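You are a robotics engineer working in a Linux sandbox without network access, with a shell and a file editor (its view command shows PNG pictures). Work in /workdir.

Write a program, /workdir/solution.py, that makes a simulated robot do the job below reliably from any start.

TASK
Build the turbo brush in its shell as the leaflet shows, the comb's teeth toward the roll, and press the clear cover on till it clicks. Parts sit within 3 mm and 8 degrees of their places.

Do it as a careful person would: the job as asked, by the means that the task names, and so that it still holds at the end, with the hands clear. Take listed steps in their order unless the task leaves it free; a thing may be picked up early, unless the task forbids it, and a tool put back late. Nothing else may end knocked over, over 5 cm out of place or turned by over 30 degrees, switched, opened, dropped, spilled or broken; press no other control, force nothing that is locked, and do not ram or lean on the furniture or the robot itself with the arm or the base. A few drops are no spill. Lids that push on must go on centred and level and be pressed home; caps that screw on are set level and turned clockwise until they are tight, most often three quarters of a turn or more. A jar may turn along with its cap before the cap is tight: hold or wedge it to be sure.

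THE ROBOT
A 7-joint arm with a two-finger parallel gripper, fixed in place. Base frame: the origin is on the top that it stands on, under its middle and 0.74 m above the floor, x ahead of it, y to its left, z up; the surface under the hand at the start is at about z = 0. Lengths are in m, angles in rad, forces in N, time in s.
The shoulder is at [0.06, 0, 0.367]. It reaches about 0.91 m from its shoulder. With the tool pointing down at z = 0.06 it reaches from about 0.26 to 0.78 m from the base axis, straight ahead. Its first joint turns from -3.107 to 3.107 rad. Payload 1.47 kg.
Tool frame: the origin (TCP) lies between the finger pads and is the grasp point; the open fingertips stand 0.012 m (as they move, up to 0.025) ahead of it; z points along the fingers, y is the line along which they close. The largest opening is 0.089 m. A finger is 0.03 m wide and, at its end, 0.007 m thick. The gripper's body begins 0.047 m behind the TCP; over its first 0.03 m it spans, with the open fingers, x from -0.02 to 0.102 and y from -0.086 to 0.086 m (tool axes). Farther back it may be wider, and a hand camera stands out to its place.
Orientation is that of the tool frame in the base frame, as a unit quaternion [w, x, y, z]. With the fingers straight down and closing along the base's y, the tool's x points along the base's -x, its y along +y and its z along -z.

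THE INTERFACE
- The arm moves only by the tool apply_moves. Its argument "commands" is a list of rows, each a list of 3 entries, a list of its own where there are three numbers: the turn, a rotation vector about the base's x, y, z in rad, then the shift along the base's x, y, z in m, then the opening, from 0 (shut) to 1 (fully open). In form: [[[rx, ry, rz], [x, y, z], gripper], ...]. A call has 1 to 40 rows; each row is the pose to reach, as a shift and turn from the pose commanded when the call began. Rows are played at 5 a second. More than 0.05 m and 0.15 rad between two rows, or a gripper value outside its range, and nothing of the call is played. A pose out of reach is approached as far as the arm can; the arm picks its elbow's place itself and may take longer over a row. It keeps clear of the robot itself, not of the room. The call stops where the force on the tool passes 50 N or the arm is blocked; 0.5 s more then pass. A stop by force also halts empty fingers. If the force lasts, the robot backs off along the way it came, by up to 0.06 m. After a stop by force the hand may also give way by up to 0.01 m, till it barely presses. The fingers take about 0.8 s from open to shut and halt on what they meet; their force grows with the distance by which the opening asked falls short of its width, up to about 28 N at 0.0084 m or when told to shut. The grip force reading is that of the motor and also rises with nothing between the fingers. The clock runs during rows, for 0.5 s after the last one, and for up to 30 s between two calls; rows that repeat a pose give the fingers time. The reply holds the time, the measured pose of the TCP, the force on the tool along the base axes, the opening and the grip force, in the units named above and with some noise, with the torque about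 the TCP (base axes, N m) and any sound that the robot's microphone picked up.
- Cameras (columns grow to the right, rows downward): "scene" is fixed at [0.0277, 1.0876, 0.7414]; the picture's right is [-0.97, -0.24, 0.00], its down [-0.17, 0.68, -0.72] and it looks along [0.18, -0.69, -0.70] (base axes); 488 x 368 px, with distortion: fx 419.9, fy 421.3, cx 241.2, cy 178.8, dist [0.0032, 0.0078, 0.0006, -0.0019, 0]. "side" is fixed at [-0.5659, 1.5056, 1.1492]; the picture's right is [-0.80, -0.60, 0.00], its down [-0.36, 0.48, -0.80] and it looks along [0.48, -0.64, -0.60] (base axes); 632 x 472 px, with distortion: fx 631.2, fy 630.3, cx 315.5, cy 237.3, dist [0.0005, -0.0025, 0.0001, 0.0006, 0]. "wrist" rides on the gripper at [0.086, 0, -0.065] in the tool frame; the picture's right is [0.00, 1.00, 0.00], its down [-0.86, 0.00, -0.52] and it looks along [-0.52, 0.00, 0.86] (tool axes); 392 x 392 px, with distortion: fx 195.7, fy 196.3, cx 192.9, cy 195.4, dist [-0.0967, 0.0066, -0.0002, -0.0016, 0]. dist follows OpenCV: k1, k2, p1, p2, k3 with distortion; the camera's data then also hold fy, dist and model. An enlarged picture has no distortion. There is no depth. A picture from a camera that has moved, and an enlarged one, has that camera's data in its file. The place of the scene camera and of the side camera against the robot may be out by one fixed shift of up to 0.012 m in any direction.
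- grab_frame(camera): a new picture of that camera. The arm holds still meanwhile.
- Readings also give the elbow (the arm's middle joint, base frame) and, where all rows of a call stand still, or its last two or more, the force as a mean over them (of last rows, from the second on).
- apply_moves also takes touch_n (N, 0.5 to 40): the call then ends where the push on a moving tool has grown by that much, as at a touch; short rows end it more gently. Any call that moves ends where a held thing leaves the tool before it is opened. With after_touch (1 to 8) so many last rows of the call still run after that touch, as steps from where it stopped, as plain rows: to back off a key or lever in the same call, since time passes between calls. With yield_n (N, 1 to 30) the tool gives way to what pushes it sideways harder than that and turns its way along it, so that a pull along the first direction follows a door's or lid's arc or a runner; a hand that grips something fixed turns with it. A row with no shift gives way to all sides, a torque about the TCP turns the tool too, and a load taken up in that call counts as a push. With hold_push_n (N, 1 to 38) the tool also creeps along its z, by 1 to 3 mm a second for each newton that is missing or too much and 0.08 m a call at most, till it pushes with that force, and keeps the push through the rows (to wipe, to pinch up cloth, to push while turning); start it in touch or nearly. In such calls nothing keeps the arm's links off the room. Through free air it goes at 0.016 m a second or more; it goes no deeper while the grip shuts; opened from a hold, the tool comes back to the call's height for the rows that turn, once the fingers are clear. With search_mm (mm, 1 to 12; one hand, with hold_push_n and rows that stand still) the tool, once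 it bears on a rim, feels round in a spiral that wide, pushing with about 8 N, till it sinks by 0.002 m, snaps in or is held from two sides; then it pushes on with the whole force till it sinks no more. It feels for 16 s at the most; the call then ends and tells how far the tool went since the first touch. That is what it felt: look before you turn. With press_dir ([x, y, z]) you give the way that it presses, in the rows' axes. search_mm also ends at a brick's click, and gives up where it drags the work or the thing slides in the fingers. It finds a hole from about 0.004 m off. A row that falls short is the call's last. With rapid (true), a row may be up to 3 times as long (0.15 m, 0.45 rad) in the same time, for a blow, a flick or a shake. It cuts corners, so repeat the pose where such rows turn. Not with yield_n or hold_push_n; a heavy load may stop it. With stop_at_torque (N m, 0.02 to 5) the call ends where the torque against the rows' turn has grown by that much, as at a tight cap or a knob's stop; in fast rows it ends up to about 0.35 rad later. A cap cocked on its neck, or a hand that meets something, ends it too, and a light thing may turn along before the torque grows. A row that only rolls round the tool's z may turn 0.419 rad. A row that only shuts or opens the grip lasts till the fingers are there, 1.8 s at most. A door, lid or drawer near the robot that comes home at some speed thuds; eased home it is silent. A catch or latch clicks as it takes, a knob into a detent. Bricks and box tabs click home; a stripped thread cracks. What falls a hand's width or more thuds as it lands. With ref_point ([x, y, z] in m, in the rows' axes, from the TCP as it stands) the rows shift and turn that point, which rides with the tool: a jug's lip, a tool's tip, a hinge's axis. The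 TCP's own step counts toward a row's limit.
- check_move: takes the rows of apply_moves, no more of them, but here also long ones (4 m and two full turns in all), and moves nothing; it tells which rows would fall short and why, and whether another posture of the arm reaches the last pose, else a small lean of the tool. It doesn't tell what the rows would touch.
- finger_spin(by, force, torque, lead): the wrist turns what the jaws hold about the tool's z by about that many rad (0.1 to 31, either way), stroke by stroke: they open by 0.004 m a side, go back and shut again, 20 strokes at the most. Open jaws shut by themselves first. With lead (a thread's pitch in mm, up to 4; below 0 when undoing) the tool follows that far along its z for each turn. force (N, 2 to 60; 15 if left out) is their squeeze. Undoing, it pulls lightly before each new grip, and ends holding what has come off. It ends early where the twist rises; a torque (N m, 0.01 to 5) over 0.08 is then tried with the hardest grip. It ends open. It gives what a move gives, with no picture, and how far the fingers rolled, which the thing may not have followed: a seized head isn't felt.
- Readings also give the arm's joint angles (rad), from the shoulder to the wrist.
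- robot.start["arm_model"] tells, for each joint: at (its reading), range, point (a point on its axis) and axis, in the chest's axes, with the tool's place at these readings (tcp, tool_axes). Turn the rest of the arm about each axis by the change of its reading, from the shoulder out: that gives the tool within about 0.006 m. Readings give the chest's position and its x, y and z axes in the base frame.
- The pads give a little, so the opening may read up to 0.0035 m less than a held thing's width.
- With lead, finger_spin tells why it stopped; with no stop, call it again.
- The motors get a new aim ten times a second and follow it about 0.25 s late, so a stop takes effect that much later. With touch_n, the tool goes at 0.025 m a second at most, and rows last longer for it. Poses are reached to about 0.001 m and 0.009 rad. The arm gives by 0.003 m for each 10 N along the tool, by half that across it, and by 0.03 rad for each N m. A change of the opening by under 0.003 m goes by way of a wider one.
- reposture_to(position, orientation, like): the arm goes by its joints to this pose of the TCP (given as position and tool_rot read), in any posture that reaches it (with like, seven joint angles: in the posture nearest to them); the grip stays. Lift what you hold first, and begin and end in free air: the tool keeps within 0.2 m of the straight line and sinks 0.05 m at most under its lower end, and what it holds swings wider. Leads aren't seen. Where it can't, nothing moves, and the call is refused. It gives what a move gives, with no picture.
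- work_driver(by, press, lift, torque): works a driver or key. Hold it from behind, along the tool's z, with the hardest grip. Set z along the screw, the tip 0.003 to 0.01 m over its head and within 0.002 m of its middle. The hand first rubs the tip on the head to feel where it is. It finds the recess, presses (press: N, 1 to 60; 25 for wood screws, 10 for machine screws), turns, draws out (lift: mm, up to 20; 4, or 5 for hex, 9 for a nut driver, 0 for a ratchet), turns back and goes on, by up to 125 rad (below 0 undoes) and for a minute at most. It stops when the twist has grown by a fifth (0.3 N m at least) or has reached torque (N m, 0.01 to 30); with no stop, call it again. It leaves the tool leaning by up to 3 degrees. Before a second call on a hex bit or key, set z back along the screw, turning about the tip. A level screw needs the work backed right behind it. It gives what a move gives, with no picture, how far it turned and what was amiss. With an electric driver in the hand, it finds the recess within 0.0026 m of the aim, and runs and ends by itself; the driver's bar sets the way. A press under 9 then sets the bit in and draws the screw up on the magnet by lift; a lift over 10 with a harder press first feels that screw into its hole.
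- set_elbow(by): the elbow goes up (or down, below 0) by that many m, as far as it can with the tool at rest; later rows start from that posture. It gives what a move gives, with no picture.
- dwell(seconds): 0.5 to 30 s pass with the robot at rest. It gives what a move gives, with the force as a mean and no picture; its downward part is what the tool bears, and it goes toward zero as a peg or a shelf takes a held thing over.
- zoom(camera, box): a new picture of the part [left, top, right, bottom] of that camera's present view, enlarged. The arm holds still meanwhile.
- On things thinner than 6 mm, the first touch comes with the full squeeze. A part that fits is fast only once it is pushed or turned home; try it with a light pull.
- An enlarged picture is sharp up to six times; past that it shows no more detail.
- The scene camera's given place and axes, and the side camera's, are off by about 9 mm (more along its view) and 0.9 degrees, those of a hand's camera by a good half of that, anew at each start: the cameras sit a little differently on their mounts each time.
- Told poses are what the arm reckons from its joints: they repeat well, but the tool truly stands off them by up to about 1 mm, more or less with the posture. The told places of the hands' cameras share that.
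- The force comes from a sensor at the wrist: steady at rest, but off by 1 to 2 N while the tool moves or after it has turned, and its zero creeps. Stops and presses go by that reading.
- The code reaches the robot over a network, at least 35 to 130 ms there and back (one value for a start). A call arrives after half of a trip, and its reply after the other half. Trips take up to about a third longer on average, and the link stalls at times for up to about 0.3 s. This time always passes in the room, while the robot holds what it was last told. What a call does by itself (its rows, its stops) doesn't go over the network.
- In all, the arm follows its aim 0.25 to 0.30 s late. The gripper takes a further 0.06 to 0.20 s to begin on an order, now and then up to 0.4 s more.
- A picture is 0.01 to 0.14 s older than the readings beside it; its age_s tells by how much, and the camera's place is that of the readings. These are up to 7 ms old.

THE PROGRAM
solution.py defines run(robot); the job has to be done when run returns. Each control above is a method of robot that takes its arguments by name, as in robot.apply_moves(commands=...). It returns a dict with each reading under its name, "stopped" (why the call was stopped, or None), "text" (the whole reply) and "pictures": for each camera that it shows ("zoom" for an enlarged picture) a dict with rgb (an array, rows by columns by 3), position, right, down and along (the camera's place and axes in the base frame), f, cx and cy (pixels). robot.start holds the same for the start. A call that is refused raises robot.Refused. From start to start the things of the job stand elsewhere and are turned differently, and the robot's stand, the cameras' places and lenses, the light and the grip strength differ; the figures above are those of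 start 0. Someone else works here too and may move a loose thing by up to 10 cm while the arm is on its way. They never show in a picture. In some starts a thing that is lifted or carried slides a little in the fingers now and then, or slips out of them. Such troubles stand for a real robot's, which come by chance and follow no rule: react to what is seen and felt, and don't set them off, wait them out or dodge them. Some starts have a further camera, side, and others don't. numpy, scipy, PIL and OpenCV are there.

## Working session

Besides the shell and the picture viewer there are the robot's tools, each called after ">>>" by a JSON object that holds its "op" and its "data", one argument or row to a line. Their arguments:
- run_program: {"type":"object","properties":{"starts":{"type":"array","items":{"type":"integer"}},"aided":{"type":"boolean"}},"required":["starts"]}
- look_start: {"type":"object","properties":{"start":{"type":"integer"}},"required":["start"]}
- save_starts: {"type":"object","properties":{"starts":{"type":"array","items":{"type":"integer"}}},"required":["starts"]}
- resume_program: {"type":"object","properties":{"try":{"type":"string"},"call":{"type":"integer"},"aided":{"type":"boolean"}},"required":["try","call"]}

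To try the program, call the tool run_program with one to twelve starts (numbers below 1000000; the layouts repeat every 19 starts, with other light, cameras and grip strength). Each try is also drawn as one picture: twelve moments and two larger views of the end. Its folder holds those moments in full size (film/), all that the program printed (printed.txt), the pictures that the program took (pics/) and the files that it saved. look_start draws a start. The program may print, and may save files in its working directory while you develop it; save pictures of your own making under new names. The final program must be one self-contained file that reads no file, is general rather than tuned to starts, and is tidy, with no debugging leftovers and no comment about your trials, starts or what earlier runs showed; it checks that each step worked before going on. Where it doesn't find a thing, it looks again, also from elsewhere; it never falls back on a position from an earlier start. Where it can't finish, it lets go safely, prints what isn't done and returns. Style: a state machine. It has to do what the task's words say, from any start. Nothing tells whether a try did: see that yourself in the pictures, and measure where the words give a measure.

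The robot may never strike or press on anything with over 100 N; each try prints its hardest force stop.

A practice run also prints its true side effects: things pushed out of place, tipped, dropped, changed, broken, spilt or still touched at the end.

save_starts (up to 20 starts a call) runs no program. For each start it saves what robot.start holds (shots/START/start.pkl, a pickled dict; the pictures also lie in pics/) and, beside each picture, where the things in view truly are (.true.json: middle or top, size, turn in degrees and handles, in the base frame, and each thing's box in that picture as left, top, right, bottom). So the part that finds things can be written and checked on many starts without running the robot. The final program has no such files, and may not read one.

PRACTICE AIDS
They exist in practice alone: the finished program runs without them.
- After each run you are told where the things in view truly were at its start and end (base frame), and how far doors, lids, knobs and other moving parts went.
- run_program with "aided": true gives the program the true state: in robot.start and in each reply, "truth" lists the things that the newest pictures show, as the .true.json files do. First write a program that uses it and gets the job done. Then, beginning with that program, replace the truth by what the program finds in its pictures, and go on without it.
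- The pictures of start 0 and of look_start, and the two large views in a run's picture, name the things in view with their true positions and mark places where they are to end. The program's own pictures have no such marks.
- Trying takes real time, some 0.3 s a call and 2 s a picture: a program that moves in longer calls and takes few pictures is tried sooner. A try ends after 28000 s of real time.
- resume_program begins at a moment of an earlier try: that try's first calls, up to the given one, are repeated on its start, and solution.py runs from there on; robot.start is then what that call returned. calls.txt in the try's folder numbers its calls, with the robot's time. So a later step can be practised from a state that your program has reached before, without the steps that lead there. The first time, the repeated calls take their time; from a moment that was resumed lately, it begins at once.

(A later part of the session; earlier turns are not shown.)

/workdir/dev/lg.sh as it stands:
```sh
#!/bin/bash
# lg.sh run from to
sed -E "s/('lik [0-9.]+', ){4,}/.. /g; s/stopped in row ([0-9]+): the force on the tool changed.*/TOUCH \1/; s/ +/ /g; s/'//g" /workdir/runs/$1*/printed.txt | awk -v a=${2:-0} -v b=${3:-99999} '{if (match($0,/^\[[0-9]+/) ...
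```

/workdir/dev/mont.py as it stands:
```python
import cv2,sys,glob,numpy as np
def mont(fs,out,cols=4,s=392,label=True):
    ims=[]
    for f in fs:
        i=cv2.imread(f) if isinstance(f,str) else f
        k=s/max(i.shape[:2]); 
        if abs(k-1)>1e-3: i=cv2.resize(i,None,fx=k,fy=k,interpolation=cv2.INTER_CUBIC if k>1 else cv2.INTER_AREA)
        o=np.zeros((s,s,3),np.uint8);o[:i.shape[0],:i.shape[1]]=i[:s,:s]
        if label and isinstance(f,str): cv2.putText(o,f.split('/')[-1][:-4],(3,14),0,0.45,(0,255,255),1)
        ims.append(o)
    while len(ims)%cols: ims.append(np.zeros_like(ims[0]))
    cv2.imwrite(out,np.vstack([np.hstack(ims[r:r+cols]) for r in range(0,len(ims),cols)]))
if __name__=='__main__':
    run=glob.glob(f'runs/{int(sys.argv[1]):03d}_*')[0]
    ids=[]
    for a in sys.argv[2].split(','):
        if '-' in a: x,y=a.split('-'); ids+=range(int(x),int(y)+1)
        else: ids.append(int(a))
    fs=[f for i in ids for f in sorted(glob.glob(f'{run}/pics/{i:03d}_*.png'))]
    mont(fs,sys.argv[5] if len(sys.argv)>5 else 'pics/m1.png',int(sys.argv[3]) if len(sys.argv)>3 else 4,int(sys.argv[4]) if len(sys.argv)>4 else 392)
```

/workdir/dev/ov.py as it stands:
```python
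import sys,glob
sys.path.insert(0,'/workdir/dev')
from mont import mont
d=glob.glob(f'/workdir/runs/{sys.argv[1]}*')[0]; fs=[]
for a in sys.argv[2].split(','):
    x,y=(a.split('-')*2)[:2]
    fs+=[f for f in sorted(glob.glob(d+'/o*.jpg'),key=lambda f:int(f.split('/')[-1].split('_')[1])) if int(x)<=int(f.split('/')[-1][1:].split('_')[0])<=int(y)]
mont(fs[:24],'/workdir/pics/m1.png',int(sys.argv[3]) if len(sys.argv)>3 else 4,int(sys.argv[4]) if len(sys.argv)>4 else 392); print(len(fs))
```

>>> {"op": "run_program", "data": {
  "starts": [0,1,5,9,12,17],
  "aided": true
}}

```text
start 0: the program ran to its end; ended at 399 s after 255 calls; force stops 0; side effects: none; picture: runs/024_start0/film.png
truly, at the start (base frame, m): red comb middle [0.257, 0.267, 0.024], turned -82.0 degrees; bearing block middle [0.119, 0.349, 0.013], turned 123.0 degrees; bearing block middle [0.273, 0.167, 0.004], turned 48.0 degrees; small brush roll middle [0.155, 0.693, 0.034], turned -87.0 degrees; green turbine middle [0.234, 0.698, 0.034], turned -87.0 degrees; orange gear middle [0.322, 0.746, 0.034], turned -87.0 degrees; hose neck middle [0.102, 0.511, 0.019], turned -112.0 degrees; clear turbo brush cover middle [0.397, 0.288, 0.029], turned -84.0 degrees; white cone deck middle [0.382, 0.04, 0.01], turned -90.0 degrees; turbo brush leaflet middle [0.586, 0.495, 0.133], turned -90.0 degrees; comb board middle [0.227, 0.262, 0.011], turned -82.0 degrees; orange dust skirt middle [0.242, -0.02, 0.014], turned -90.0 degrees; mesh shroud middle [0.377, -0.11, 0.025], turned -90.0 degrees; turbo brush shell middle [0.258, 0.495, 0.026], turned -90.0 degrees
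truly, at the end (base frame, m): red comb middle [0.257, 0.267, 0.024], turned -82.0 degrees; bearing block middle [0.119, 0.349, 0.013], turned 123.0 degrees; bearing block middle [-0.002, 0.606, 0.004], turned -39.0 degrees; small brush roll middle [0.155, 0.693, 0.034], turned -87.0 degrees; green turbine middle [0.234, 0.698, 0.034], turned -87.0 degrees; orange gear middle [0.322, 0.746, 0.034], turned -87.0 degrees; hose neck middle [0.102, 0.511, 0.019], turned -112.0 degrees; clear turbo brush cover middle [0.397, 0.288, 0.029], turned -84.0 degrees; axle board middle [0.249, 0.697, 0.019], turned -87.0 degrees; turbo brush shell middle [0.258, 0.495, 0.026], turned -90.0 degrees
93 r388]     apply {'touch_n': 5.0} [-104.91 -253.3    45.86] F [-0.   0.5 -0.2] T [-0.08 -0.    0.01] 16.0  
[193 t294 r392]     apply {'touch_n': 3} [-105.49 -253.6    27.66] F [ 0.3 -0.4  0.3] T [0.07 0.02 0.  ] 16.0 stopped in row 12: the force on the tool changed by as much as was ask 
[193 t297 r392] SET_DOWN earing block  ['hand 0.78 [-0.1  0.   0.1 -0.  -0.  -0.1]'] -> LET_GO
[196 t302 r395] LET_GO earing block   -> LOOK
[202 t308 r403] LOOK earing block [-102.45 -250.26    4.59   39.46  -83.02   39.79] off seat [219.2 100.2] ['lik 0.78', 'lik 0.78'] -> PLAN
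[202 t308 r411] PLAN earing block cost 2.0 w 16 seat False grip [-22.59   0.    17.  ] lean 1 0  -> PICK
[211 t329 r427] PICK earing block  ['edge 0.84'] -> CARRY
[215 t335 r433] CARRY earing block  ['hand 0.73 [-0.6  0.   0.3 -0.  -0.1 -0.1]'] -> SET_DOWN
[218 t336 r437]     apply {'touch_n': 5.0} [-113.9  -264.61   46.24] F [ 0.1  0.  -0.1] T [0.01 0.02 0.  ] 16.0  
[219 t337 r440]     apply {'touch_n': 3} [-113.67 -264.61   27.14] F [-0.4 -0.   0.5] T [-0.01 -0.05  0.01] 16.0 stopped in row 12: the force on the tool changed by as much as was ask 
[219 t340 r440] SET_DOWN earing block  ['hand 0.81 [-0.3  0.1  0.2  0.1 -0.1 -0.1]'] -> LET_GO
[222 t345 r444] LET_GO earing block   -> LOOK
[228 t352 r450] LOOK earing block [-102.23 -251.05    4.47   96.7    45.75  -97.33] off seat [220.  100.2] ['lik 0.80', 'lik 0.80'] -> PLAN
[228 t352 r454] PLAN earing block cost 2.1 w 16 seat False grip [22.59  0.    4.  ] lean 0 0  -> PICK
[237 t372 r469] PICK earing block  ['edge 0.82'] -> CARRY
[241 t378 r475] CARRY earing block  ['hand 0.77 [-0.1  0.1  0.5  0.   0.1 -0.1]'] -> SET_DOWN
[244 t379 r479]     apply {'touch_n': 5.0} [-104.91 -253.9    46.46] F [ 0.2  0.1 -0.4] T [-0.    0.02  0.01] 16.0  
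[245 t380 r482]     apply {'touch_n': 3} [-105.79 -253.8    27.36] F [-0.1 -0.1  1.2] T [ 0.   -0.06 -0.01] 16.0 stopped in row 12: the force on the tool changed by as much as was ask 
[245 t383 r482] SET_DOWN earing block  ['hand 0.77 [-0.   0.   0.  -0.   0.  -0.1]'] -> LET_GO
[248 t388 r485] LET_GO earing block   -> LOOK
[254 t394 r492] LOOK earing block [-102.86 -250.25    4.61   39.66  -83.1    39.97] off seat [219.3 100.4] ['lik 0.83', 'lik 0.83'] -> PLAN
[254 t394 r492] PLAN earing block cost 2.1 w 16 seat False grip [22.59  0.    4.  ] lean 0 0  -> PARK
[255 t398 r495] PARK earing block   -> DONE
Not in place: first bearing block, second bearing block, comb, brush roll, gear, turbine, hose neck, cover

start 1: the program ran to its end; ended at 676 s after 371 calls; force stops 0; side effects: none; picture: runs/024_start1/film.png
truly, at the start (base frame, m): red comb middle [0.358, -0.052, 0.024], turned -142.0 degrees; bearing block middle [0.297, -0.09, 0.022], turned -148.0 degrees; bearing block middle [0.505, 0.026, 0.004], turned 10.0 degrees; small brush roll middle [0.67, 0.322, 0.034], turned -133.0 degrees; green turbine middle [0.729, 0.269, 0.034], turned -133.0 degrees; orange gear middle [0.825, 0.239, 0.034], turned -133.0 degrees; hose neck middle [0.585, 0.423, 0.019], turned 46.0 degrees; clear turbo brush cover middle [0.465, -0.201, 0.029], turned 131.0 degrees; comb board middle [0.34, -0.028, 0.011], turned -142.0 degrees; turbo brush shell middle [0.532, 0.167, 0.026], turned -135.0 degrees; turbo brush leaflet middle [0.764, -0.064, 0.133], turned -135.0 degrees; white cone deck middle [0.298, -0.242, 0.01], turned -135.0 degrees; orange dust skirt middle [0.157, -0.185, 0.014], turned -135.0 degrees
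truly, at the end (base frame, m): red comb middle [0.485, 0.216, 0.028], turned -135.0 degrees; bearing block middle [0.452, 0.153, 0.026], turned -135.0 degrees; bearing block middle [0.548, 0.249, 0.026], turned 45.0 degrees; small brush roll middle [0.5, 0.201, 0.028], turned -135.0 degrees; green turbine middle [0.729, 0.269, 0.034], turned -133.0 degrees; orange gear middle [0.824, 0.24, 0.034], turned -132.0 degrees; hose neck middle [0.585, 0.423, 0.019], turned 46.0 degrees; clear turbo brush cover middle [0.465, -0.201, 0.029], turned 131.0 degrees; axle board middle [0.739, 0.258, 0.019], turned -133.0 degrees; turbo brush leaflet middle [0.764, -0.064, 0.133], turned -135.0 degrees; turbo brush shell middle [0.533, 0.168, 0.026], turned -135.0 degrees
.   16.18] lean 23 20  -> PICK
PICK: the fingers did not close on the gear as they should
[268 t431 r557] RECOVER gear  ['edge 0.64'] -> LOOK
[274 t440 r566] LOOK gear [-257.66  155.12   34.48    0.04    0.19    2.12] off seat [264.3   2.1] ['lik 0.75', 'lik 0.75'] -> PLAN
[274 t440 r579] PLAN gear cost 1.6 w 37.6 seat False grip [ 5.89  0.   16.18] lean 22 20  -> PICK
PICK: the fingers did not close on the gear as they should
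[284 t468 r598] RECOVER gear  ['edge 0.63'] -> LOOK
[290 t478 r606] LOOK gear [-257.63  155.2    34.65    0.03    0.33    2.17] off seat [264.3   2.2] ['lik 0.74', 'lik 0.74'] -> PLAN
[290 t478 r619] PLAN gear cost 2.0 w 37.6 seat False grip [-2.99  0.   16.96] lean 32 10  -> PICK
PICK: the fingers did not close on the gear as they should
[300 t507 r639] RECOVER gear  ['edge 0.60'] -> LOOK
[306 t518 r650] LOOK gear [-257.89  154.62   34.41    0.04    0.24    2.29] off seat [264.1   2.3] ['lik 0.72', 'lik 0.72'] -> PLAN
[306 t518 r668] PLAN gear cost 2.1 w 37.6 seat False grip [ 3.34  0.   18.93] lean 32 10  -> PICK
PICK: the fingers did not close on the gear as they should
[316 t548 r689] RECOVER gear  ['edge 0.58'] -> LOOK
[322 t558 r699] LOOK gear [-258.23  154.53   34.47    0.03    0.22    2.15] off seat [264.3   2.2] ['lik 0.74', 'lik 0.74'] -> PLAN
[322 t558 r712] PLAN gear cost 2.0 w 37.6 seat False grip [ 6.57  0.   18.06] lean 22 20  -> PICK
PICK: the fingers did not close on the gear as they should
[332 t587 r731] RECOVER gear  ['edge 0.64'] -> LOOK
[338 t596 r740] LOOK gear [-258.43  154.4    34.47    0.04    0.34    2.78] off seat [264.4   2.8] ['lik 0.74', 'lik 0.74'] -> PLAN
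[338 t596 r750] PLAN gear cost 2.1 w 37.6 seat False grip [-8.61  0.   14.91] lean 30 30  -> PICK
PICK: the fingers did not close on the gear as they should
[348 t627 r770] RECOVER gear  ['edge 0.62'] -> LOOK
[354 t636 r779] LOOK gear [-258.53  155.15   34.41    0.04    0.24    2.59] off seat [265.    2.6] ['lik 0.73', 'lik 0.73'] -> PLAN
[354 t636 r788] PLAN gear cost 2.1 w 37.6 seat False grip [-8.61  0.   14.91] lean 30 30  -> PICK
PICK: the fingers did not close on the gear as they should
[364 t662 r808] RECOVER gear  ['edge 0.75'] -> LOOK
[370 t672 r818] LOOK gear [-257.46  154.76   34.51    0.05    0.2     2.9 ] off seat [263.9   2.9] ['lik 0.75', 'lik 0.75'] -> PLAN
[370 t672 r818] PLAN gear cost 2.1 w 37.6 seat False grip [-8.61  0.   14.91] lean 30 30  -> PARK
[371 t676 r820] PARK gear   -> DONE
Not in place: gear, turbine, hose neck, cover

start 5: the program ran to its end; ended at 1006 s after 606 calls; force stops 0; side effects: none; picture: runs/024_start5/film.png
truly, at the start (base frame, m): red comb middle [0.142, -0.337, 0.024], turned -120.0 degrees; bearing block middle [0.238, -0.252, 0.013], turned 14.0 degrees; bearing block middle [0.311, -0.26, 0.013], turned 24.0 degrees; small brush roll middle [0.2, 0.112, 0.034], turned -81.0 degrees; green turbine middle [0.279, 0.126, 0.034], turned -81.0 degrees; orange gear middle [0.361, 0.183, 0.034], turned -81.0 degrees; hose neck middle [0.465, 0.187, 0.019], turned 121.0 degrees; clear turbo brush cover middle [0.319, -0.4, 0.029], turned 90.0 degrees; comb board middle [0.116, -0.322, 0.011], turned -120.0 degrees; turbo brush shell middle [0.258, -0.105, 0.026], turned -90.0 degrees; white cone deck middle [0.382, -0.56, 0.01], turned -90.0 degrees; turbo brush leaflet middle [0.586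, -0.105, 0.133], turned -90.0 degrees; orange dust skirt middle [0.242, -0.62, 0.014], turned -90.0 degrees
truly, at the end (base frame, m): red comb middle [0.19, -0.106, 0.028], turned -90.0 degrees; bearing block middle [0.211, -0.174, 0.026], turned -90.0 degrees; bearing block middle [0.211, -0.037, 0.026], turned 90.0 degrees; small brush roll middle [0.211, -0.105, 0.028], turned -90.0 degrees; green turbine middle [0.269, -0.089, 0.036], turned -90.0 degrees; orange gear middle [0.242, -0.049, 0.036], turned -90.0 degrees; hose neck middle [0.331, -0.105, 0.035], turned 90.0 degrees; clear turbo brush cover middle [0.319, -0.401, 0.029], turned 90.0 degrees; comb board middle [0.116, -0.322, 0.011], turned -120.0 degrees; white cone deck middle [0.382, -0.56, 0.01], turned -90.0 degrees; orange dust skirt middle [0.242, -0.62, 0.014], turned -90.0 degrees; turbo brush shell middle [0.258, -0.105, 0.026], turned -90.0 degrees; mesh shroud middle [0.377, -0.71, 0.025], turned -90.0 degrees; grey dust tube middle [0.212, -0.74, 0.034], turned -90.0 degrees; turbo brush leaflet middle [0.586, -0.105, 0.133], turned -90.0 degrees
', 'hand 0.71 [ 0.  -0.1  0.  -0.   0.1  0.1]'] -> LET_GO
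[527 t885 r1130] LET_GO turbine   -> LOOK
[534 t893 r1140] LOOK turbine [-16.34  11.01  36.47  10.    -0.15  -0.03] off seat [0.8 0.1] ['lik 0.73', 'lik 0.73'] -> LOOK
[540 t903 r1149] LOOK hose neck [-292.39  206.68   19.95   -2.96    2.28  118.14] off seat [322.   28.3] ['lik 0.76', 'lik 0.76'] -> PLAN
[540 t903 r1150] PLAN hose neck cost 1.0 w 35 seat True grip [-0.    0.   20.44] lean 3 0  -> PICK
[549 t920 r1168] PICK hose neck  ['edge 0.72'] -> CARRY
[553 t927 r1177] CARRY hose neck  ['hand 0.70 [ 0.4 -0.6 -0.4 -0.   0.2  0.1]'] -> SET_DOWN
[556 t928 r1181]     apply {'touch_n': 5.0} [-0.06 73.17 74.66] F [-0.3 -0.1 -0.4] T [ 0.01 -0.04 -0.  ] 34.8  
[557 t930 r1185]     apply {'touch_n': 3} [-0.45 73.42 55.36] F [0.2 0.3 0.1] T [-0.05  0.04 -0.01] 34.8 stopped in row 12: the force on the tool changed by as much as was ask 
[559 t934 r1188] SET_DOWN hose neck  ['hand 0.69 [ 0.1 -0.  -0.3  0.  -0.3  0. ]', 'hand 0.70 [ 0.  -0.  -0.1 -0.  -0.   0. ]'] -> LET_GO
[562 t939 r1192] LET_GO hose neck   -> LOOK
[568 t945 r1200] LOOK hose neck [ 0.33 72.87 35.57  0.11 -0.11 90.04] off seat [0.4 0.1] ['lik 0.79', 'lik 0.79'] -> LOOK
[568 t945 r1200] LOOK cover [294.89  60.93  -0.11   1.07  -0.43 179.85] off seat [305.3 179.8]  -> REVIEW
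[578 t959 r1215] REVIEW cover [0.8 0.9] [1.7 1.1] [1.2 0.3] [1.2 0.2] [0.6 1. ] [0.7 0.2] [0.8 0.2] ['lik 0.73', 'lik 0.77', 'lik 0.70', 'lik 0.70', 'lik 0.69', 'lik 0.73', 'lik 0.75'] -> LOOK
[585 t970 r1230] LOOK cover [294.96  61.89  -1.46   0.28  -0.69 179.96] off seat [305.4 179.9] ['lik 0.47', 'sea 0.47', 'lik 0.47'] -> PLAN
[585 t970 r1230] PLAN cover cost 0.6 w 13.6 seat True grip [ 0.    2.86 70.85] lean 20 20  -> PICK
[594 t988 r1248] PICK cover  ['edge 0.55'] -> CARRY
CARRY: the cover cannot be set down there as it is held
[596 t989 r1250] RECOVER cover  ['hand 0.58 [-0.5 -0.5 -2.5  0.1  0.7  0.1]'] -> CARRY
CARRY: the cover cannot be set down there as it is held
[598 t991 r1253] RECOVER cover  ['hand 0.58 [ 0.  -0.1 -0.1 -0.1  0.  -0. ]'] -> CARRY
CARRY: the cover cannot be set down there as it is held
[601 t992 r1261]     apply {'touch_n': 3} [295.67  58.41  70.79] F [ 0.2 -0.7  0.1] T [0.08 0.11 0.04] 14.1 stopped in row 19: the force on the tool changed by as much as was ask 
[602 t998 r1263] RECOVER cover  ['hand 0.58 [-0. -0.  0. -0. -0.  0.]'] -> RECOVER
[604 t1002 r1265] RECOVER cover   -> PARK
[606 t1006 r1268] PARK cover   -> DONE
Not in place: cover

start 9: the program ran to its end; ended at 548 s after 415 calls; force stops 0; side effects: none; picture: runs/024_start9/film.png
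truly, at the start (base frame, m): red comb middle [0.716, 0.236, 0.024], turned 5.0 degrees; bearing block middle [0.376, 0.292, 0.013], turned 2.0 degrees; bearing block middle [0.421, 0.377, 0.013], turned 24.0 degrees; small brush roll middle [0.255, 0.145, 0.034], turned -3.0 degrees; green turbine middle [0.258, 0.225, 0.034], turned -3.0 degrees; orange gear middle [0.219, 0.317, 0.034], turned -3.0 degrees; hose neck middle [0.244, 0.431, 0.019], turned 50.0 degrees; clear turbo brush cover middle [0.801, 0.384, 0.029], turned -92.0 degrees; turbo brush shell middle [0.505, 0.208, 0.026], turned 0.0 degrees; axle board middle [0.26, 0.239, 0.019], turned -3.0 degrees
truly, at the end (base frame, m): red comb middle [0.716, 0.236, 0.024], turned 5.0 degrees; bearing block middle [0.437, 0.162, 0.026], turned -180.0 degrees; bearing block middle [0.362, 0.285, 0.004], turned 87.0 degrees; small brush roll middle [0.255, 0.145, 0.034], turned -3.0 degrees; green turbine middle [0.258, 0.225, 0.034], turned -3.0 degrees; orange gear middle [0.219, 0.317, 0.034], turned -3.0 degrees; hose neck middle [0.244, 0.431, 0.019], turned 50.0 degrees; clear turbo brush cover middle [0.801, 0.384, 0.029], turned -92.0 degrees; axle board middle [0.26, 0.239, 0.019], turned -3.0 degrees; turbo brush shell middle [0.505, 0.208, 0.026], turned 0.0 degrees; turbo brush leaflet middle [0.505, 0.535, 0.133], turned 0.0 degrees; comb board middle [0.718, 0.206, 0.011], turned 5.0 degrees
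comb [211.  26.  10.]  roll [-250.  -63.   33.] gear [-286.  110.   33.] rbine [-247.   17.   33.]  neck [-261.  225.   16.] cover [297. 177.  -2.] boards [array([211.,  26.]), array([-245.,   32.])] ['sea 0.67', 'sea 0.73', 'sea 0.80', 'sea 0.75', 'sea 0.60', 'sea 0.71', 'sea 0.82', 'sea 0.73', 'sea 0.61'] -> LOOK
[300 t396 r627] LOOK earing block [-142.12   90.32    4.17   72.34   68.07  -70.52] off seat [244.8 119.2] ['lik 0.76', 'lik 0.76'] -> PLAN
PLAN: there is no way to grip the second bearing block
[300 t396 r629] RECOVER earing block   -> SURVEY
[332 t417 r677] SURVEY earing block block [-141.   90.    5.] comb [211.  26.  10.]  roll [-249.  -63.   34.] gear [-286.  110.   33.] rbine [-247.   17.   33.]  neck [-262.  224.   17.] cover [296. 176.  -1.] boards [array([211.,  27.]), array([-245.,   32.])] ['sea 0.70', 'sea 0.72', 'sea 0.75', 'sea 0.73', 'sea 0.57', 'sea 0.70', 'sea 0.76', 'sea 0.73', 'sea 0.61'] -> LOOK
[338 t445 r696] LOOK earing block [-142.16   90.46    4.88   71.32   67.55  -70.82] off seat [244.7 118.8] ['lik 0.72', 'lik 0.72'] -> PLAN
PLAN: there is no way to grip the second bearing block
[338 t445 r697] RECOVER earing block   -> SURVEY
[370 t466 r748] SURVEY earing block block [-142.   90.    3.] comb [211.  26.   8.]  roll [-249.  -63.   34.] gear [-286.  109.   34.] rbine [-247.   17.   33.]  neck [-261.  223.   19.] cover [296. 177.  -1.] boards [array([211.,  26.]), array([-244.,   31.])] ['sea 0.71', 'sea 0.70', 'sea 0.73', 'sea 0.71', 'sea 0.56', 'sea 0.74', 'sea 0.74', 'sea 0.65', 'sea 0.57'] -> LOOK
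[376 t497 r770] LOOK earing block [-142.4    90.07    4.27   70.69   67.9   -71.78] off seat [244.8 117.9] ['lik 0.79', 'lik 0.79'] -> PLAN
PLAN: there is no way to grip the second bearing block
[376 t497 r771] RECOVER earing block   -> SURVEY
[408 t518 r819] SURVEY earing block block [-142.   91.    5.] comb [211.  26.   9.]  roll [-250.  -63.   33.] gear [-286.  109.   33.] rbine [-247.   17.   33.]  neck [-261.  224.   18.] cover [296. 177.  -1.] boards [array([211.,  26.]), array([-245.,   31.])] ['sea 0.69', 'sea 0.75', 'sea 0.77', 'sea 0.75', 'sea 0.60', 'sea 0.76', 'sea 0.85', 'sea 0.71', 'sea 0.59'] -> LOOK
[414 t544 r839] LOOK earing block [-142.18   90.4     4.98   71.74   68.01  -70.89] off seat [244.8 118.8] ['lik 0.78', 'lik 0.78'] -> PLAN
[414 t544 r839] PLAN earing block   -> PARK
[415 t548 r842] PARK earing block   -> DONE
Not in place: second bearing block, comb, brush roll, gear, turbine, hose neck, cover

start 12: the program ran to its end; ended at 1022 s after 646 calls; force stops 0; side effects: none; picture: runs/024_start12/film.png
truly, at the start (base frame, m): red comb middle [0.229, -0.46, 0.024], turned -93.0 degrees; bearing block middle [0.13, -0.137, 0.013], turned 6.0 degrees; bearing block middle [0.286, -0.417, 0.013], turned 95.0 degrees; small brush roll middle [0.212, 0.047, 0.034], turned -98.0 degrees; green turbine middle [0.292, 0.038, 0.034], turned -98.0 degrees; orange gear middle [0.386, 0.069, 0.034], turned -98.0 degrees; hose neck middle [0.472, 0.07, 0.023], turned -128.0 degrees; clear turbo brush cover middle [0.378, -0.426, 0.029], turned -91.0 degrees; turbo brush leaflet middle [0.568, -0.243, 0.133], turned -91.0 degrees; turbo brush shell middle [0.258, -0.205, 0.026], turned -90.0 degrees; comb board middle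 [0.199, -0.458, 0.011], turned -93.0 degrees; white cone deck middle [0.382, -0.66, 0.01], turned -90.0 degrees
truly, at the end (base frame, m): red comb middle [0.192, -0.205, 0.028], turned -90.0 degrees; bearing block middle [0.212, -0.273, 0.026], turned 90.0 degrees; bearing block middle [0.212, -0.137, 0.026], turned 90.0 degrees; small brush roll middle [0.212, -0.205, 0.028], turned -90.0 degrees; green turbine middle [0.27, -0.188, 0.036], turned -90.0 degrees; orange gear middle [0.242, -0.148, 0.036], turned 90.0 degrees; hose neck middle [0.331, -0.204, 0.035], turned -90.0 degrees; clear turbo brush cover middle [0.244, -0.205, 0.05], turned -90.0 degrees; turbo brush shell middle [0.258, -0.205, 0.026], turned -90.0 degrees; axle board middle [0.307, 0.034, 0.019], turned -97.0 degrees; turbo brush leaflet middle [0.568, -0.243, 0.133], turned -91.0 degrees; comb board middle [0.199, -0.458, 0.011], turned -92.0 degrees
CK
[543 t861 r1194] PICK hose neck  ['edge 0.74'] -> CARRY
[547 t868 r1204] CARRY hose neck  ['hand 0.68 [ 0.5 -0.1  0.3  0.   0.3 -1.2]'] -> SET_DOWN
[550 t869 r1209]     apply {'touch_n': 5.0} [ 2.19 69.82 76.22] F [-0.1  0.  -0.2] T [-0.   -0.01 -0.  ] 34.4  
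[551 t870 r1213]     apply {'touch_n': 3} [ 1.68 69.65 56.22] F [ 0.1 -0.   0.1] T [0.   0.02 0.01] 34.4 stopped in row 12: the force on the tool changed by as much as was ask 
[553 t875 r1216] SET_DOWN hose neck  ['hand 0.71 [ 0.4  0.1 -0.6 -0.  -0.3 -0.3]', 'hand 0.73 [-0.   0.  -0.  -0.  -0.1 -0. ]'] -> LET_GO
[556 t880 r1221] LET_GO hose neck   -> LOOK
[562 t886 r1229] LOOK hose neck [ 0.93 71.63 35.67  0.25 -0.25 90.34] off seat [1.4 0.5] ['lik 0.76', 'lik 0.76'] -> LOOK
[562 t886 r1229] LOOK cover [222.79 117.05   0.04   1.18  -1.81  -0.91] off seat [258.2   2.3]  -> REVIEW
[571 t897 r1241] REVIEW cover [1.6 0.9] [1.1 3. ] [0.6 0.4] [0.9 0.2] [1.6 1.6] [0.5 0.3] [1.3 0.4] ['lik 0.71', 'lik 0.73', 'lik 0.59', 'lik 0.64', 'lik 0.66', 'lik 0.70', 'lik 0.74'] -> LOOK
LOOK: the cover is not where it was
[577 t906 r1254] RECOVER cover  ['lik 0.40', 'sea 0.40', 'lik 0.40'] -> SURVEY
[612 t934 r1303] SURVEY cover cover [221. 117.  -4.] boards [array([254., -31.]), array([-240.,   49.])] ['sea 0.45', 'sea 0.50', 'sea 0.46'] -> LOOK
[618 t953 r1325] LOOK cover [223.07 117.21  -1.26   1.33  -0.22  -0.73] off seat [259.3   1.5] ['lik 0.47', 'sea 0.47', 'lik 0.47'] -> PLAN
[618 t953 r1325] PLAN cover cost 0.1 w 13.6 seat True grip [ 0.   -0.52 71.75] lean 9 10  -> PICK
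[627 t977 r1346] PICK cover  ['edge 0.58'] -> CARRY
[631 t983 r1355] CARRY cover  ['hand 0.55 [ 0.7 -0.2 -0.5  0.2 -1.4 -1.3]'] -> SET_DOWN
[634 t984 r1359]     apply {'touch_n': 5.0} [  0.58 -12.3  112.13] F [-0.1  0.  -0.7] T [ 0.01 -0.01 -0.  ] 14.1  
[635 t986 r1363]     apply {'touch_n': 3} [  0.28 -12.08  93.93] F [ 0.2 -0.2  0.5] T [ 0.05  0.01 -0.  ] 14.1 stopped in row 12: the force on the tool changed by as much as was ask 
[635 t988 r1363] SET_DOWN cover  ['hand 0.60 [ 0.2 -0.   0.3 -0.1 -0.4 -0.1]'] -> PRESS
[636 t988 r1371]     apply {'hold_push_n': 25} [  0.45 -13.98  90.83] F [ -3.37 -11.07  23.49] T [0.17 0.03 0.16] 14.1  ['heard: snap']
[636 t991 r1371] PRESS cover   -> LET_GO
[639 t996 r1378] LET_GO cover   -> LOOK
[645 t1004 r1400] LOOK cover [ -0.67 -13.31  20.06   0.9    0.39   0.02] off seat [1.1 1. ] ['lik 0.50', 'sea 0.10', 'lik 0.50'] -> PARK
[646 t1022 r1410] PARK    -> DONE
The brush is built and its cover is on.

start 17: the program ran to its end; ended at 980 s after 678 calls; force stops 0; side effects: none; picture: runs/024_start17/film.png
truly, at the start (base frame, m): red comb middle [0.155, -0.364, 0.024], turned -121.0 degrees; bearing block middle [0.313, -0.227, 0.013], turned -67.0 degrees; bearing block middle [0.251, -0.244, 0.013], turned -27.0 degrees; small brush roll middle [0.208, 0.106, 0.034], turned -89.0 degrees; green turbine middle [0.288, 0.109, 0.034], turned -89.0 degrees; orange gear middle [0.378, 0.153, 0.034], turned -89.0 degrees; hose neck middle [0.436, 0.259, 0.019], turned -3.0 degrees; clear turbo brush cover middle [0.324, -0.372, 0.029], turned -105.0 degrees; turbo brush leaflet middle [0.583, -0.167, 0.133], turned -89.0 degrees; turbo brush shell middle [0.258, -0.105, 0.026], turned -90.0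 degrees; axle board middle [0.303, 0.107, 0.019], turned -89.0 degrees
truly, at the end (base frame, m): red comb middle [-0.016, -0.485, 0.003], turned 165.0 degrees; bearing block middle [0.213, -0.037, 0.026], turned -90.0 degrees; bearing block middle [0.212, -0.172, 0.026], turned -90.0 degrees; small brush roll middle [0.208, 0.106, 0.034], turned -89.0 degrees; green turbine middle [0.288, 0.109, 0.034], turned -89.0 degrees; orange gear middle [0.378, 0.153, 0.034], turned -89.0 degrees; hose neck middle [0.436, 0.259, 0.019], turned -3.0 degrees; clear turbo brush cover middle [0.324, -0.372, 0.029], turned -105.0 degrees; comb board middle [0.129, -0.348, 0.011], turned -121.0 degrees; white cone deck middle [0.382, -0.56, 0.01], turned -90.0 degrees
t761 r1079] LOOK comb [ 369.62 -265.9     1.28   74.37   57.61   58.78] off seat [435.  110.9] ['lik 0.77', 'lik 0.77'] -> PLAN
PLAN: there is no way to grip the comb
[519 t761 r1079] RECOVER comb   -> SURVEY
[552 t783 r1127] SURVEY comb comb [ 363. -253.    9.]  roll [-210.  -48.   40.] gear [-257.  119.   40.] rbine [-213.   30.   40.]  neck [-367.  176.   16.] cover [266.  67.   1.] boards [array([ 257., -103.]), array([-214.,   45.])] ['sea 0.52', 'sea 0.66', 'sea 0.63', 'sea 0.56', 'sea 0.43', 'sea 0.63', 'sea 0.53', 'sea 0.44'] -> LOOK
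[558 t807 r1149] LOOK comb [ 369.75 -265.76    1.89   74.48   57.67   58.7 ] off seat [435. 111.] ['lik 0.74', 'lik 0.74'] -> PLAN
PLAN: there is no way to grip the comb
[558 t807 r1149] RECOVER comb   -> SURVEY
[591 t834 r1198] SURVEY comb comb [ 365. -259.   15.]  roll [-210.  -50.   35.] gear [-258.  119.   35.] rbine [-213.   30.   35.]  neck [-376.  191.  -10.] cover [268.  66.   2.] boards [array([ 259., -107.]), array([-212.,   45.])] ['sea 0.56', 'sea 0.55', 'sea 0.67', 'sea 0.63', 'sea 0.51', 'sea 0.52', 'sea 0.46', 'sea 0.44'] -> LOOK
[597 t857 r1220] LOOK comb [ 369.39 -265.85    1.15   74.47   57.54   58.81] off seat [434.7 111. ] ['lik 0.24', 'sea 0.77', 'lik 0.77'] -> PLAN
PLAN: there is no way to grip the comb
[597 t857 r1221] RECOVER comb   -> SURVEY
[632 t883 r1274] SURVEY comb comb [ 394. -280.    3.]  roll [-210.  -49.   37.] gear [-255.  119.   36.] rbine [-213.   30.   36.]  neck [-365.  177.   16.] cover [267.  65.   1.] boards [array([ 258., -107.]), array([-210.,   45.])] ['sea 0.55', 'sea 0.57', 'sea 0.83', 'sea 0.57', 'sea 0.48', 'sea 0.62', 'sea 0.51', 'sea 0.49'] -> LOOK
[638 t908 r1294] LOOK comb [ 398.81 -273.39    1.81   62.36  -80.99  -79.18] off seat [435.1 111.1] ['lik 0.78', 'lik 0.78'] -> PLAN
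PLAN: there is no way to grip the comb
[638 t908 r1294] RECOVER comb   -> SURVEY
[671 t934 r1352] SURVEY comb comb [ 394. -268.   10.]  roll [-213.  -52.   33.] gear [-259.  120.   37.] rbine [-214.   31.   37.]  neck [-366.  177.   10.] cover [265.  65.  -2.] boards [array([ 256., -105.]), array([-213.,   45.])] ['sea 0.55', 'sea 0.60', 'sea 0.64', 'sea 0.53', 'sea 0.49', 'sea 0.52', 'sea 0.49', 'sea 0.44'] -> LOOK
[677 t966 r1384] LOOK comb [ 369.49 -265.9     1.3    74.43   57.59   58.77] off seat [434.9 110.9] ['lik 0.46', 'sea 0.75', 'lik 0.75'] -> PLAN
[677 t966 r1384] PLAN comb   -> PARK
[678 t980 r1392] PARK comb   -> DONE
Not in place: comb, brush roll, gear, turbine, hose neck, cover
```

```bash
cd /workdir; for s in 0 1 5 9 12 17; do echo == $s; grep -nE -A1 "^[A-Z_]+: " runs/024_start$s/printed.txt | grep -vE "^--" | sed -E 's/^[0-9]+[:-]//; s/ t[0-9]+ r[0-9]+\] RECOVER.*/]/' | paste - - | cut -c1-130 | awk -F'\t' '{if ($1==p) printf " %s",$2; else printf "\n%s %s",$1,$2; p=$1} END{print ""}'; done; grep -E "PLAN .*cost" runs/024_start0/printed.txt | cut -c1-140 | head -4; W=170 dev/lg.sh 024_start1 | grep -E "PLAN .*cost" | head -8
```

```text
== 0

PICK: the hand fell short (stopped in row 7: the arm was blocked (forearm on something outside); the commanded pose is now the mea  
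== 1

PICK: the fingers did not close on the gear as they should [252] [268] [284] [300] [316] [332] [348] [364]
== 5

CARRY: the arm cannot get there (it found no way there; nothing moved) [81] [85] [88] [118] [121] [124] [154] [157] [160] [190] [193] [196] [226] [229] [232] [262] [265] [268] [298] [301] [304]
CARRY: the cover cannot be set down there as it is held [596] [598] [601 t992 r1261]     apply {'touch_n': 3} [295.67  58.41  70.79] F [ 0.2 -
== 9

CARRY: the arm was stopped on its way [110]
PLAN: there is no way to grip the second bearing block [148] [186] [224] [262] [300] [338] [376]
== 12

LOOK: the first bearing block is not where it was [68]
PLAN: there is no way to grip the first bearing block [108]
PICK: the first bearing block has moved [185]
LOOK: the second bearing block is not where it was [233]
SET_DOWN: the brush roll does not go in [438]
LOOK: the cover is not where it was [577]
== 17

LOOK: the first bearing block is not where it was [67]
PLAN: there is no way to grip the first bearing block [105]
LOOK: the first bearing block is not where it was [154]
PLAN: there is no way to grip the first bearing block [194]
CARRY: the arm cannot get there (it found no way there; nothing moved) [245] [248] [251]
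CARRY: the comb cannot be set down there as it is held [380] [383] [386]
CARRY: the arm cannot get there (it found no way there; nothing moved) [416] [419] [422]
PLAN: there is no way to grip the comb [439] [480] [519] [558] [597] [638]
[64 t75 r147] PLAN earing block cost 5.4 w 16 seat False grip [21.74  0.   32.15] lean 60 30  -> PICK
[81 t105 r175] PLAN earing block cost 5.7 w 16 seat False grip [22.99  0.   34.31] lean 60 30  -> PICK
[98 t134 r205] PLAN earing block cost 2.6 w 16 seat False grip [-22.59   0.    17.  ] lean 1 0  -> PICK
[124 t180 r263] PLAN earing block cost 2.0 w 16 seat False grip [-22.59   0.    17.  ] lean 1 0  -> PICK
[66 t84 r164] PLAN earing block cost 5.1 w 16 seat False grip [21.74 0. 32.15] lean 58 30 -> PICK
[98 t137 r222] PLAN earing block cost 0.3 w 8 seat True grip [-0. -0. 41.37] lean 0 0 -> PICK
[133 t188 r286] PLAN earing block cost 1.0 w 16 seat True grip [-0. 0. 41.59] lean 0 0 -> PICK
[167 t241 r350] PLAN comb cost 0.1 w 3 seat True grip [-0. 0. 47.29] lean 1 0 -> PICK
[206 t298 r424] PLAN brush roll cost 2.4 w 32 seat True grip [-0. 0. 19.65] lean 0 40 -> PICK
[242 t360 r497] PLAN gear cost 6.7 w 37.6 seat True grip [-7.06 0. 23.3 ] lean 41 22 -> PICK
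[258 t401 r538] PLAN gear cost 1.6 w 37.6 seat False grip [ 5.89 0. 16.18] lean 23 20 -> PICK
[274 t440 r579] PLAN gear cost 1.6 w 37.6 seat False grip [ 5.89 0. 16.18] lean 22 20 -> PICK
```

```bash
cd /workdir; W=210 dev/lg.sh 024_start0 60 125 | cut -c1-210; grep -E "^ *(7[0-9]|8[0-9]|9[0-2]) " runs/024_start0/calls.txt | cut -c1-150 | head -24; echo; grep -E "^ *(24[7-9]|25[0-2]) " runs/024_start1/calls.txt | cut -c1-220
```

```text
[64 t75 r144] LOOK earing block [315.86 16.65 4.96 4.2 89.39 -4.03] off seat [400.9 89.6] [lik 0.81, lik 0.81] -> PLAN
[64 t75 r147] PLAN earing block cost 5.4 w 16 seat False grip [21.74 0. 32.15] lean 60 30 -> PICK
[70 t86 r157] apply {touch_n: 5.0} [373.47 12.73 55.78] F [-0.3 -0.2 0.2] T [ 0.01 -0.04 -0.03] 26.2 stopped in row 7: the arm was blocked (forearm on something outside); 
PICK: the hand fell short (stopped in row 7: the arm was blocked (forearm on something outside); the commanded pose is now the measured one)
[72 t94 r162] RECOVER earing block -> LOOK
[81 t105 r173] LOOK earing block [315.74 16.51 5.02 4.3 90.09 -4.04] off seat [400.7 90.3] [lik 0.84, lik 0.84] -> PLAN
[81 t105 r175] PLAN earing block cost 5.7 w 16 seat False grip [22.99 0. 34.31] lean 60 30 -> PICK
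[87 t115 r187] apply {touch_n: 5.0} [376.47 12.33 58.29] F [-0.1 0.2 0.2] T [-0.01 -0.05 0.02] 26.2 stopped in row 7: the arm was blocked (forearm on something outside); 
PICK: the hand fell short (stopped in row 7: the arm was blocked (forearm on something outside); the commanded pose is now the measured one)
[89 t123 r190] RECOVER earing block -> LOOK
[98 t134 r202] LOOK earing block [315.87 16.5 4.54 4.15 89.16 -3.99] off seat [400.9 89.3] [lik 0.79, lik 0.79] -> PLAN
[98 t134 r205] PLAN earing block cost 2.6 w 16 seat False grip [-22.59 0. 17. ] lean 1 0 -> PICK
[107 t154 r224] PICK earing block [edge 0.80] -> CARRY
[111 t163 r240] CARRY earing block [hand 0.79 [-0.1 0.1 0.2 -0. -0.1 0. ]] -> SET_DOWN
[114 t164 r243] apply {touch_n: 5.0} [-114.1 -264.12 46.44] F [ 0.3 0.2 -0.4] T [-0.02 0.05 0.01] 16.0 
[115 t165 r246] apply {touch_n: 3} [-113.58 -264.21 27.44] F [-0.2 -0.3 0.4] T [ 0.06 -0.06 -0.02] 16.0 TOUCH 12
[115 t168 r246] SET_DOWN earing block [hand 0.82 [-0.2 -0. 0.2 0. -0.1 -0. ]] -> LET_GO
[118 t173 r251] LET_GO earing block -> LOOK
[124 t180 r260] LOOK earing block [-102.35 -250.59 4.6 96.86 45.54 -97.64] off seat [219.5 100. ] [lik 0.75, lik 0.75] -> PLAN
[124 t180 r263] PLAN earing block cost 2.0 w 16 seat False grip [-22.59 0. 17. ] lean 1 0 -> PICK
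70 89.2 s apply_moves
71 91.4 s apply_moves
72 94.0 s apply_moves
73 95.1 s reposture_to
74 97.0 s reposture_to
75 99.0 s reposture_to
76 100.0 s reposture_to
77 101.0 s dwell
78 101.1 s zoom
79 103.5 s reposture_to
80 104.8 s dwell
81 104.8 s zoom
82 109.2 s apply_moves
83 110.2 s reposture_to
84 112.2 s reposture_to
85 114.1 s reposture_to
86 115.4 s reposture_to
87 118.5 s apply_moves
88 120.4 s apply_moves
89 122.8 s apply_moves
90 124.2 s reposture_to
91 126.0 s reposture_to
92 128.1 s reposture_to

247 380.4 s zoom
248 382.4 s apply_moves
249 383.8 s apply_moves
250 385.0 s apply_moves
251 387.2 s apply_moves
252 390.0 s apply_moves
```

View /workdir/runs/024_start0/film.png

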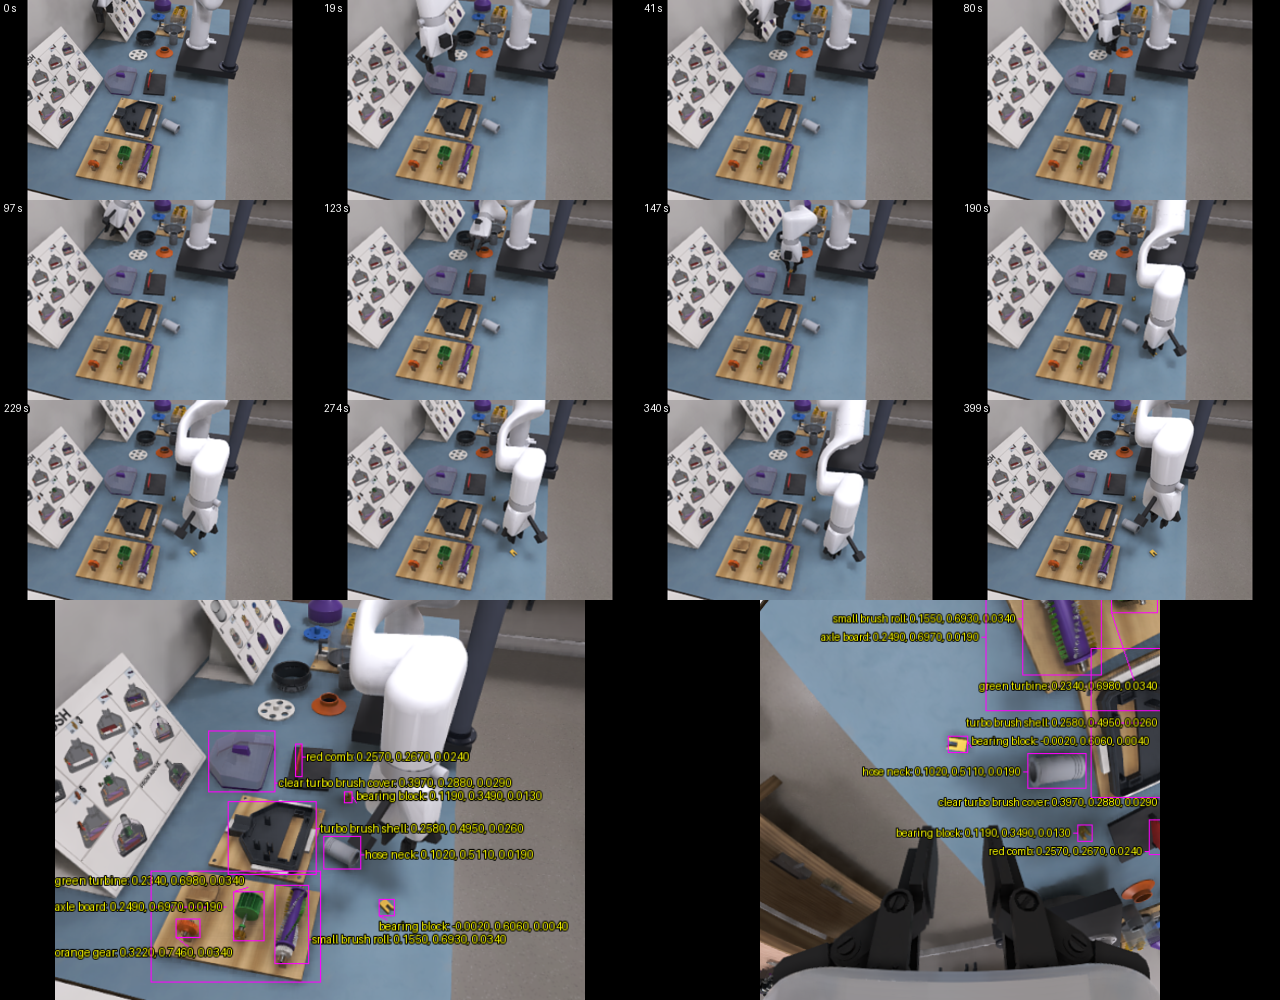

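```bash
cd /workdir; W=200 dev/lg.sh 024_start12 20 235 | grep -vE "apply|LET_GO|SET_DOWN|CARRY" | cut -c1-200 | head -24; echo; W=200 dev/lg.sh 024_start17 20 440 | grep -vE "apply|LET_GO|SET_DOWN|RECOVER earing|cannot get" | cut -c1-170 | head -40
```

```text
[26 t29 r43] CALIBRATE earing block shell [ 258.88 -204.16 -0.05 -0.06 0.03 -89.09] err [ 1.24 1.98 -3.96 -5.9 8.54 -18.73] -> SURVEY
[60 t52 r154] SURVEY earing block block [-229. -41. 23.] block [-266. -61. 10.] comb [257. -28. 9.] roll [-252. -46. 32.] gear [-274. 129. 35.] rbine [-243. 33. 31.] neck [-275. 215. 26.] cover [220. 
LOOK: the first bearing block is not where it was
[68 t91 r182] RECOVER earing block [lik 0.35, sea 0.37, lik 0.37] -> SURVEY
[100 t113 r247] SURVEY earing block block [-246. -50. 8.] block [215. 24. 0.] comb [258. -34. 1.] roll [-252. -48. 30.] gear [-274. 129. 29.] rbine [-243. 32. 27.] neck [-275. 217. 24.] cover [221. 11
[108 t151 r275] LOOK earing block [-241.74 -47.89 15.91 -125.66 -23.41 107.03] off seat [187.2 100.8] [lik 0.65, lik 0.65] -> PLAN
PLAN: there is no way to grip the first bearing block
[108 t151 r276] RECOVER earing block -> SURVEY
[143 t175 r364] SURVEY earing block block [209. 27. 6.] block [-240. -36. 5.] comb [253. -33. 18.] roll [-253. -44. 34.] gear [-276. 131. 33.] rbine [-245. 34. 29.] neck [-276. 216. 24.] cover [220. 1
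[149 t213 r389] LOOK earing block [212.74 24.54 1.76 1.24 0.53 4.03] off seat [289.1 4.2] [lik 0.68, lik 0.68] -> PLAN
[149 t213 r398] PLAN earing block cost 2.1 w 8 seat True grip [ 0. -0.39 43.21] lean 14 15 -> PICK
[178 t264 r451] LOOK earing block [-70.17 -45.99 11.25 0.06 0.17 1.5 ] off seat [3.3 1.5] [lik 0.63, lik 0.63] -> PLAN
[178 t264 r455] PLAN earing block cost 3.3 w 8 seat True grip [ 0. -4.83 45.96] lean 15 15 -> PICK
PICK: the first bearing block has moved
[185 t280 r466] RECOVER earing block [edge 0.25] -> SURVEY
[219 t302 r534] SURVEY earing block block [-71. -47. 10.] block [-237. -41. 21.] comb [257. -32. 5.] roll [-254. -47. 32.] gear [-276. 129. 32.] rbine [-245. 33. 32.] neck [-277. 216. 26.] cover [221.
[227 t345 r558] LOOK earing block [-68.54 -44.62 12.64 -0.08 -2.16 179.43] off seat [1.7 1.5] [lik 0.63, lik 0.63] -> LOOK
LOOK: the second bearing block is not where it was
[233 t353 r572] RECOVER earing block [lik 0.33, sea 0.57, lik 0.33] -> SURVEY

[28 t31 r45] CALIBRATE earing block shell [ 257.95 -105.36 -0.08 -0.1 -0.04 -90.81] err [-0.66 -5.58 -6.35 2.38 -9.46 12.26] -> SURVEY
[61 t51 r146] SURVEY earing block block [-192. -35. 41.] block [-203. -39. 23.] comb [ 257. -102. 9.] roll [-212. -50. 28.] gear [-261. 122. 28.] rbine [-214. 31. 29.] ne
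LOOK: the first bearing block is not where it was
[99 t105 r228] SURVEY earing block block [-191. -43. 35.] block [-208. -47. 25.] comb [ 258. -107. 2.] roll [-210. -48. 42.] gear [-257. 119. 41.] rbine [-213. 28. 41.] n
[105 t140 r253] LOOK earing block [-186.2 -48.46 29.09 -21.68 -124.13 38.52] off seat [128.9 131.8] [lik 0.50, sea 0.63, lik 0.50] -> PLAN
PLAN: there is no way to grip the first bearing block
[146 t172 r351] SURVEY earing block block [-177. -44. 24.] block [-172. -45. 6.] comb [ 261. -106. 2.] roll [-211. -51. 33.] gear [-258. 119. 33.] rbine [-213. 29. 32.] n
LOOK: the first bearing block is not where it was
[188 t235 r448] SURVEY earing block block [-182. -46. 6.] block [126. 52. 1.] comb [ 261. -104. 9.] roll [-209. -51. 38.] gear [-256. 116. 38.] rbine [-212. 30. 37.] neck
[194 t272 r471] LOOK earing block [-181.56 -57.59 14.33 19.4 -82.18 -51.49] off seat [126.6 98.9] [lik 0.62, lik 0.62] -> PLAN
PLAN: there is no way to grip the first bearing block
[226 t291 r529] SURVEY earing block block [118. 58. 10.] block [136. -5. 7.] comb [ 257. -100. 12.] roll [-213. -52. 35.] gear [-261. 119. 34.] rbine [-216. 29. 34.] neck
[232 t321 r548] LOOK earing block [121.1 56.75 0.3 -0.09 -0.68 23.17] off seat [214.8 23.2] [lik 0.84, lik 0.84] -> PLAN
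[232 t321 r575] PLAN earing block cost 3.1 w 16 seat True grip [-7.84 0. 44.4 ] lean 14 15 -> PICK
[241 t362 r600] PICK earing block [edge 0.81] -> CARRY
[268 t397 r639] LOOK earing block [ 400.45 -259.83 0.07 0.26 0.03 37.39] off seat [514.5 37.4] [lik 0.84, lik 0.84] -> PLAN
[268 t397 r665] PLAN earing block cost 2.7 w 16 seat True grip [-7.84 0. 44.4 ] lean 15 15 -> PICK
[277 t431 r687] PICK earing block [edge 0.81] -> CARRY
[300 t462 r723] LOOK earing block [-67.19 -46.26 13.02 -0.69 0.38 -0.46] off seat [0.2 0.9] [lik 0.88, lik 0.88] -> LOOK
[306 t470 r731] LOOK earing block [ 139.18 -4.9 0.22 -0.22 -0.31 -117.09] off seat [83.8 62.9] [lik 0.88, lik 0.88] -> PLAN
[306 t470 r735] PLAN earing block cost 1.0 w 16 seat True grip [-0.6 -0. 42.46] lean 15 15 -> PICK
[315 t491 r751] PICK earing block [edge 0.89] -> CARRY
[334 t513 r775] LOOK earing block [ 69.63 -44.95 13.06 -0.54 -1.37 -0.46] off seat [2.3 1.5] [lik 0.77, lik 0.77] -> PLAN
[334 t513 r778] PLAN earing block cost 1.5 w 16 seat True grip [-0.6 -0. 42.46] lean 14 15 -> PICK
[343 t531 r792] PICK earing block [edge 0.79] -> CARRY
[362 t552 r819] LOOK earing block [ 69.37 -45.3 13.27 -0.71 -1.35 -0.51] off seat [2. 1.6] [lik 0.78, lik 0.78] -> LOOK
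[368 t562 r830] LOOK comb [ 259.5 -101.64 9.49 -0.11 0.09 -30.89] off seat [262.7 30.9] [lik 0.82, lik 0.82] -> PLAN
[368 t562 r833] PLAN comb cost 2.1 w 3 seat True grip [15.93 0. 49.49] lean 10 10 -> PICK
[377 t584 r851] PICK comb [edge 0.85] -> CARRY
CARRY: the comb cannot be set down there as it is held
[380 t586 r854] RECOVER comb [hand 0.69 [-0.1 0.7 1.5 0.4 -2.1 0.4]] -> CARRY
CARRY: the comb cannot be set down there as it is held
[383 t588 r857] RECOVER comb [hand 0.74 [-0.1 0.4 0.4 -0. -0.6 -0.5]] -> CARRY
CARRY: the comb cannot be set down there as it is held
[386 t591 r860] RECOVER comb [hand 0.77 [-0.1 -0. 0.2 0.1 -0.3 0.1]] -> CARRY
[403 t613 r885] LOOK comb [ 396.93 -261.29 0.64 -0.27 0.18 -84.33] off seat [443.9 84.3] [lik 0.76, lik 0.76] -> PLAN
[403 t613 r887] PLAN comb cost 2.1 w 3 seat True grip [15.93 0. 49.49] lean 10 10 -> PICK
[412 t632 r903] PICK comb [edge 0.80] -> CARRY
[416 t636 r908] RECOVER comb [hand 0.67 [ 0.1 1. 0.6 0.3 -0.9 -0.2]] -> CARRY
[419 t637 r911] RECOVER comb [hand 0.72 [-0.2 0.1 0.1 0.2 -0.4 0. ]] -> CARRY
```

```bash
cd /workdir; python dev/ov.py 024_start12 62-68,106-108,185,233 4 392; cp pics/m1.png pics/m2.png
```

```text
16
```

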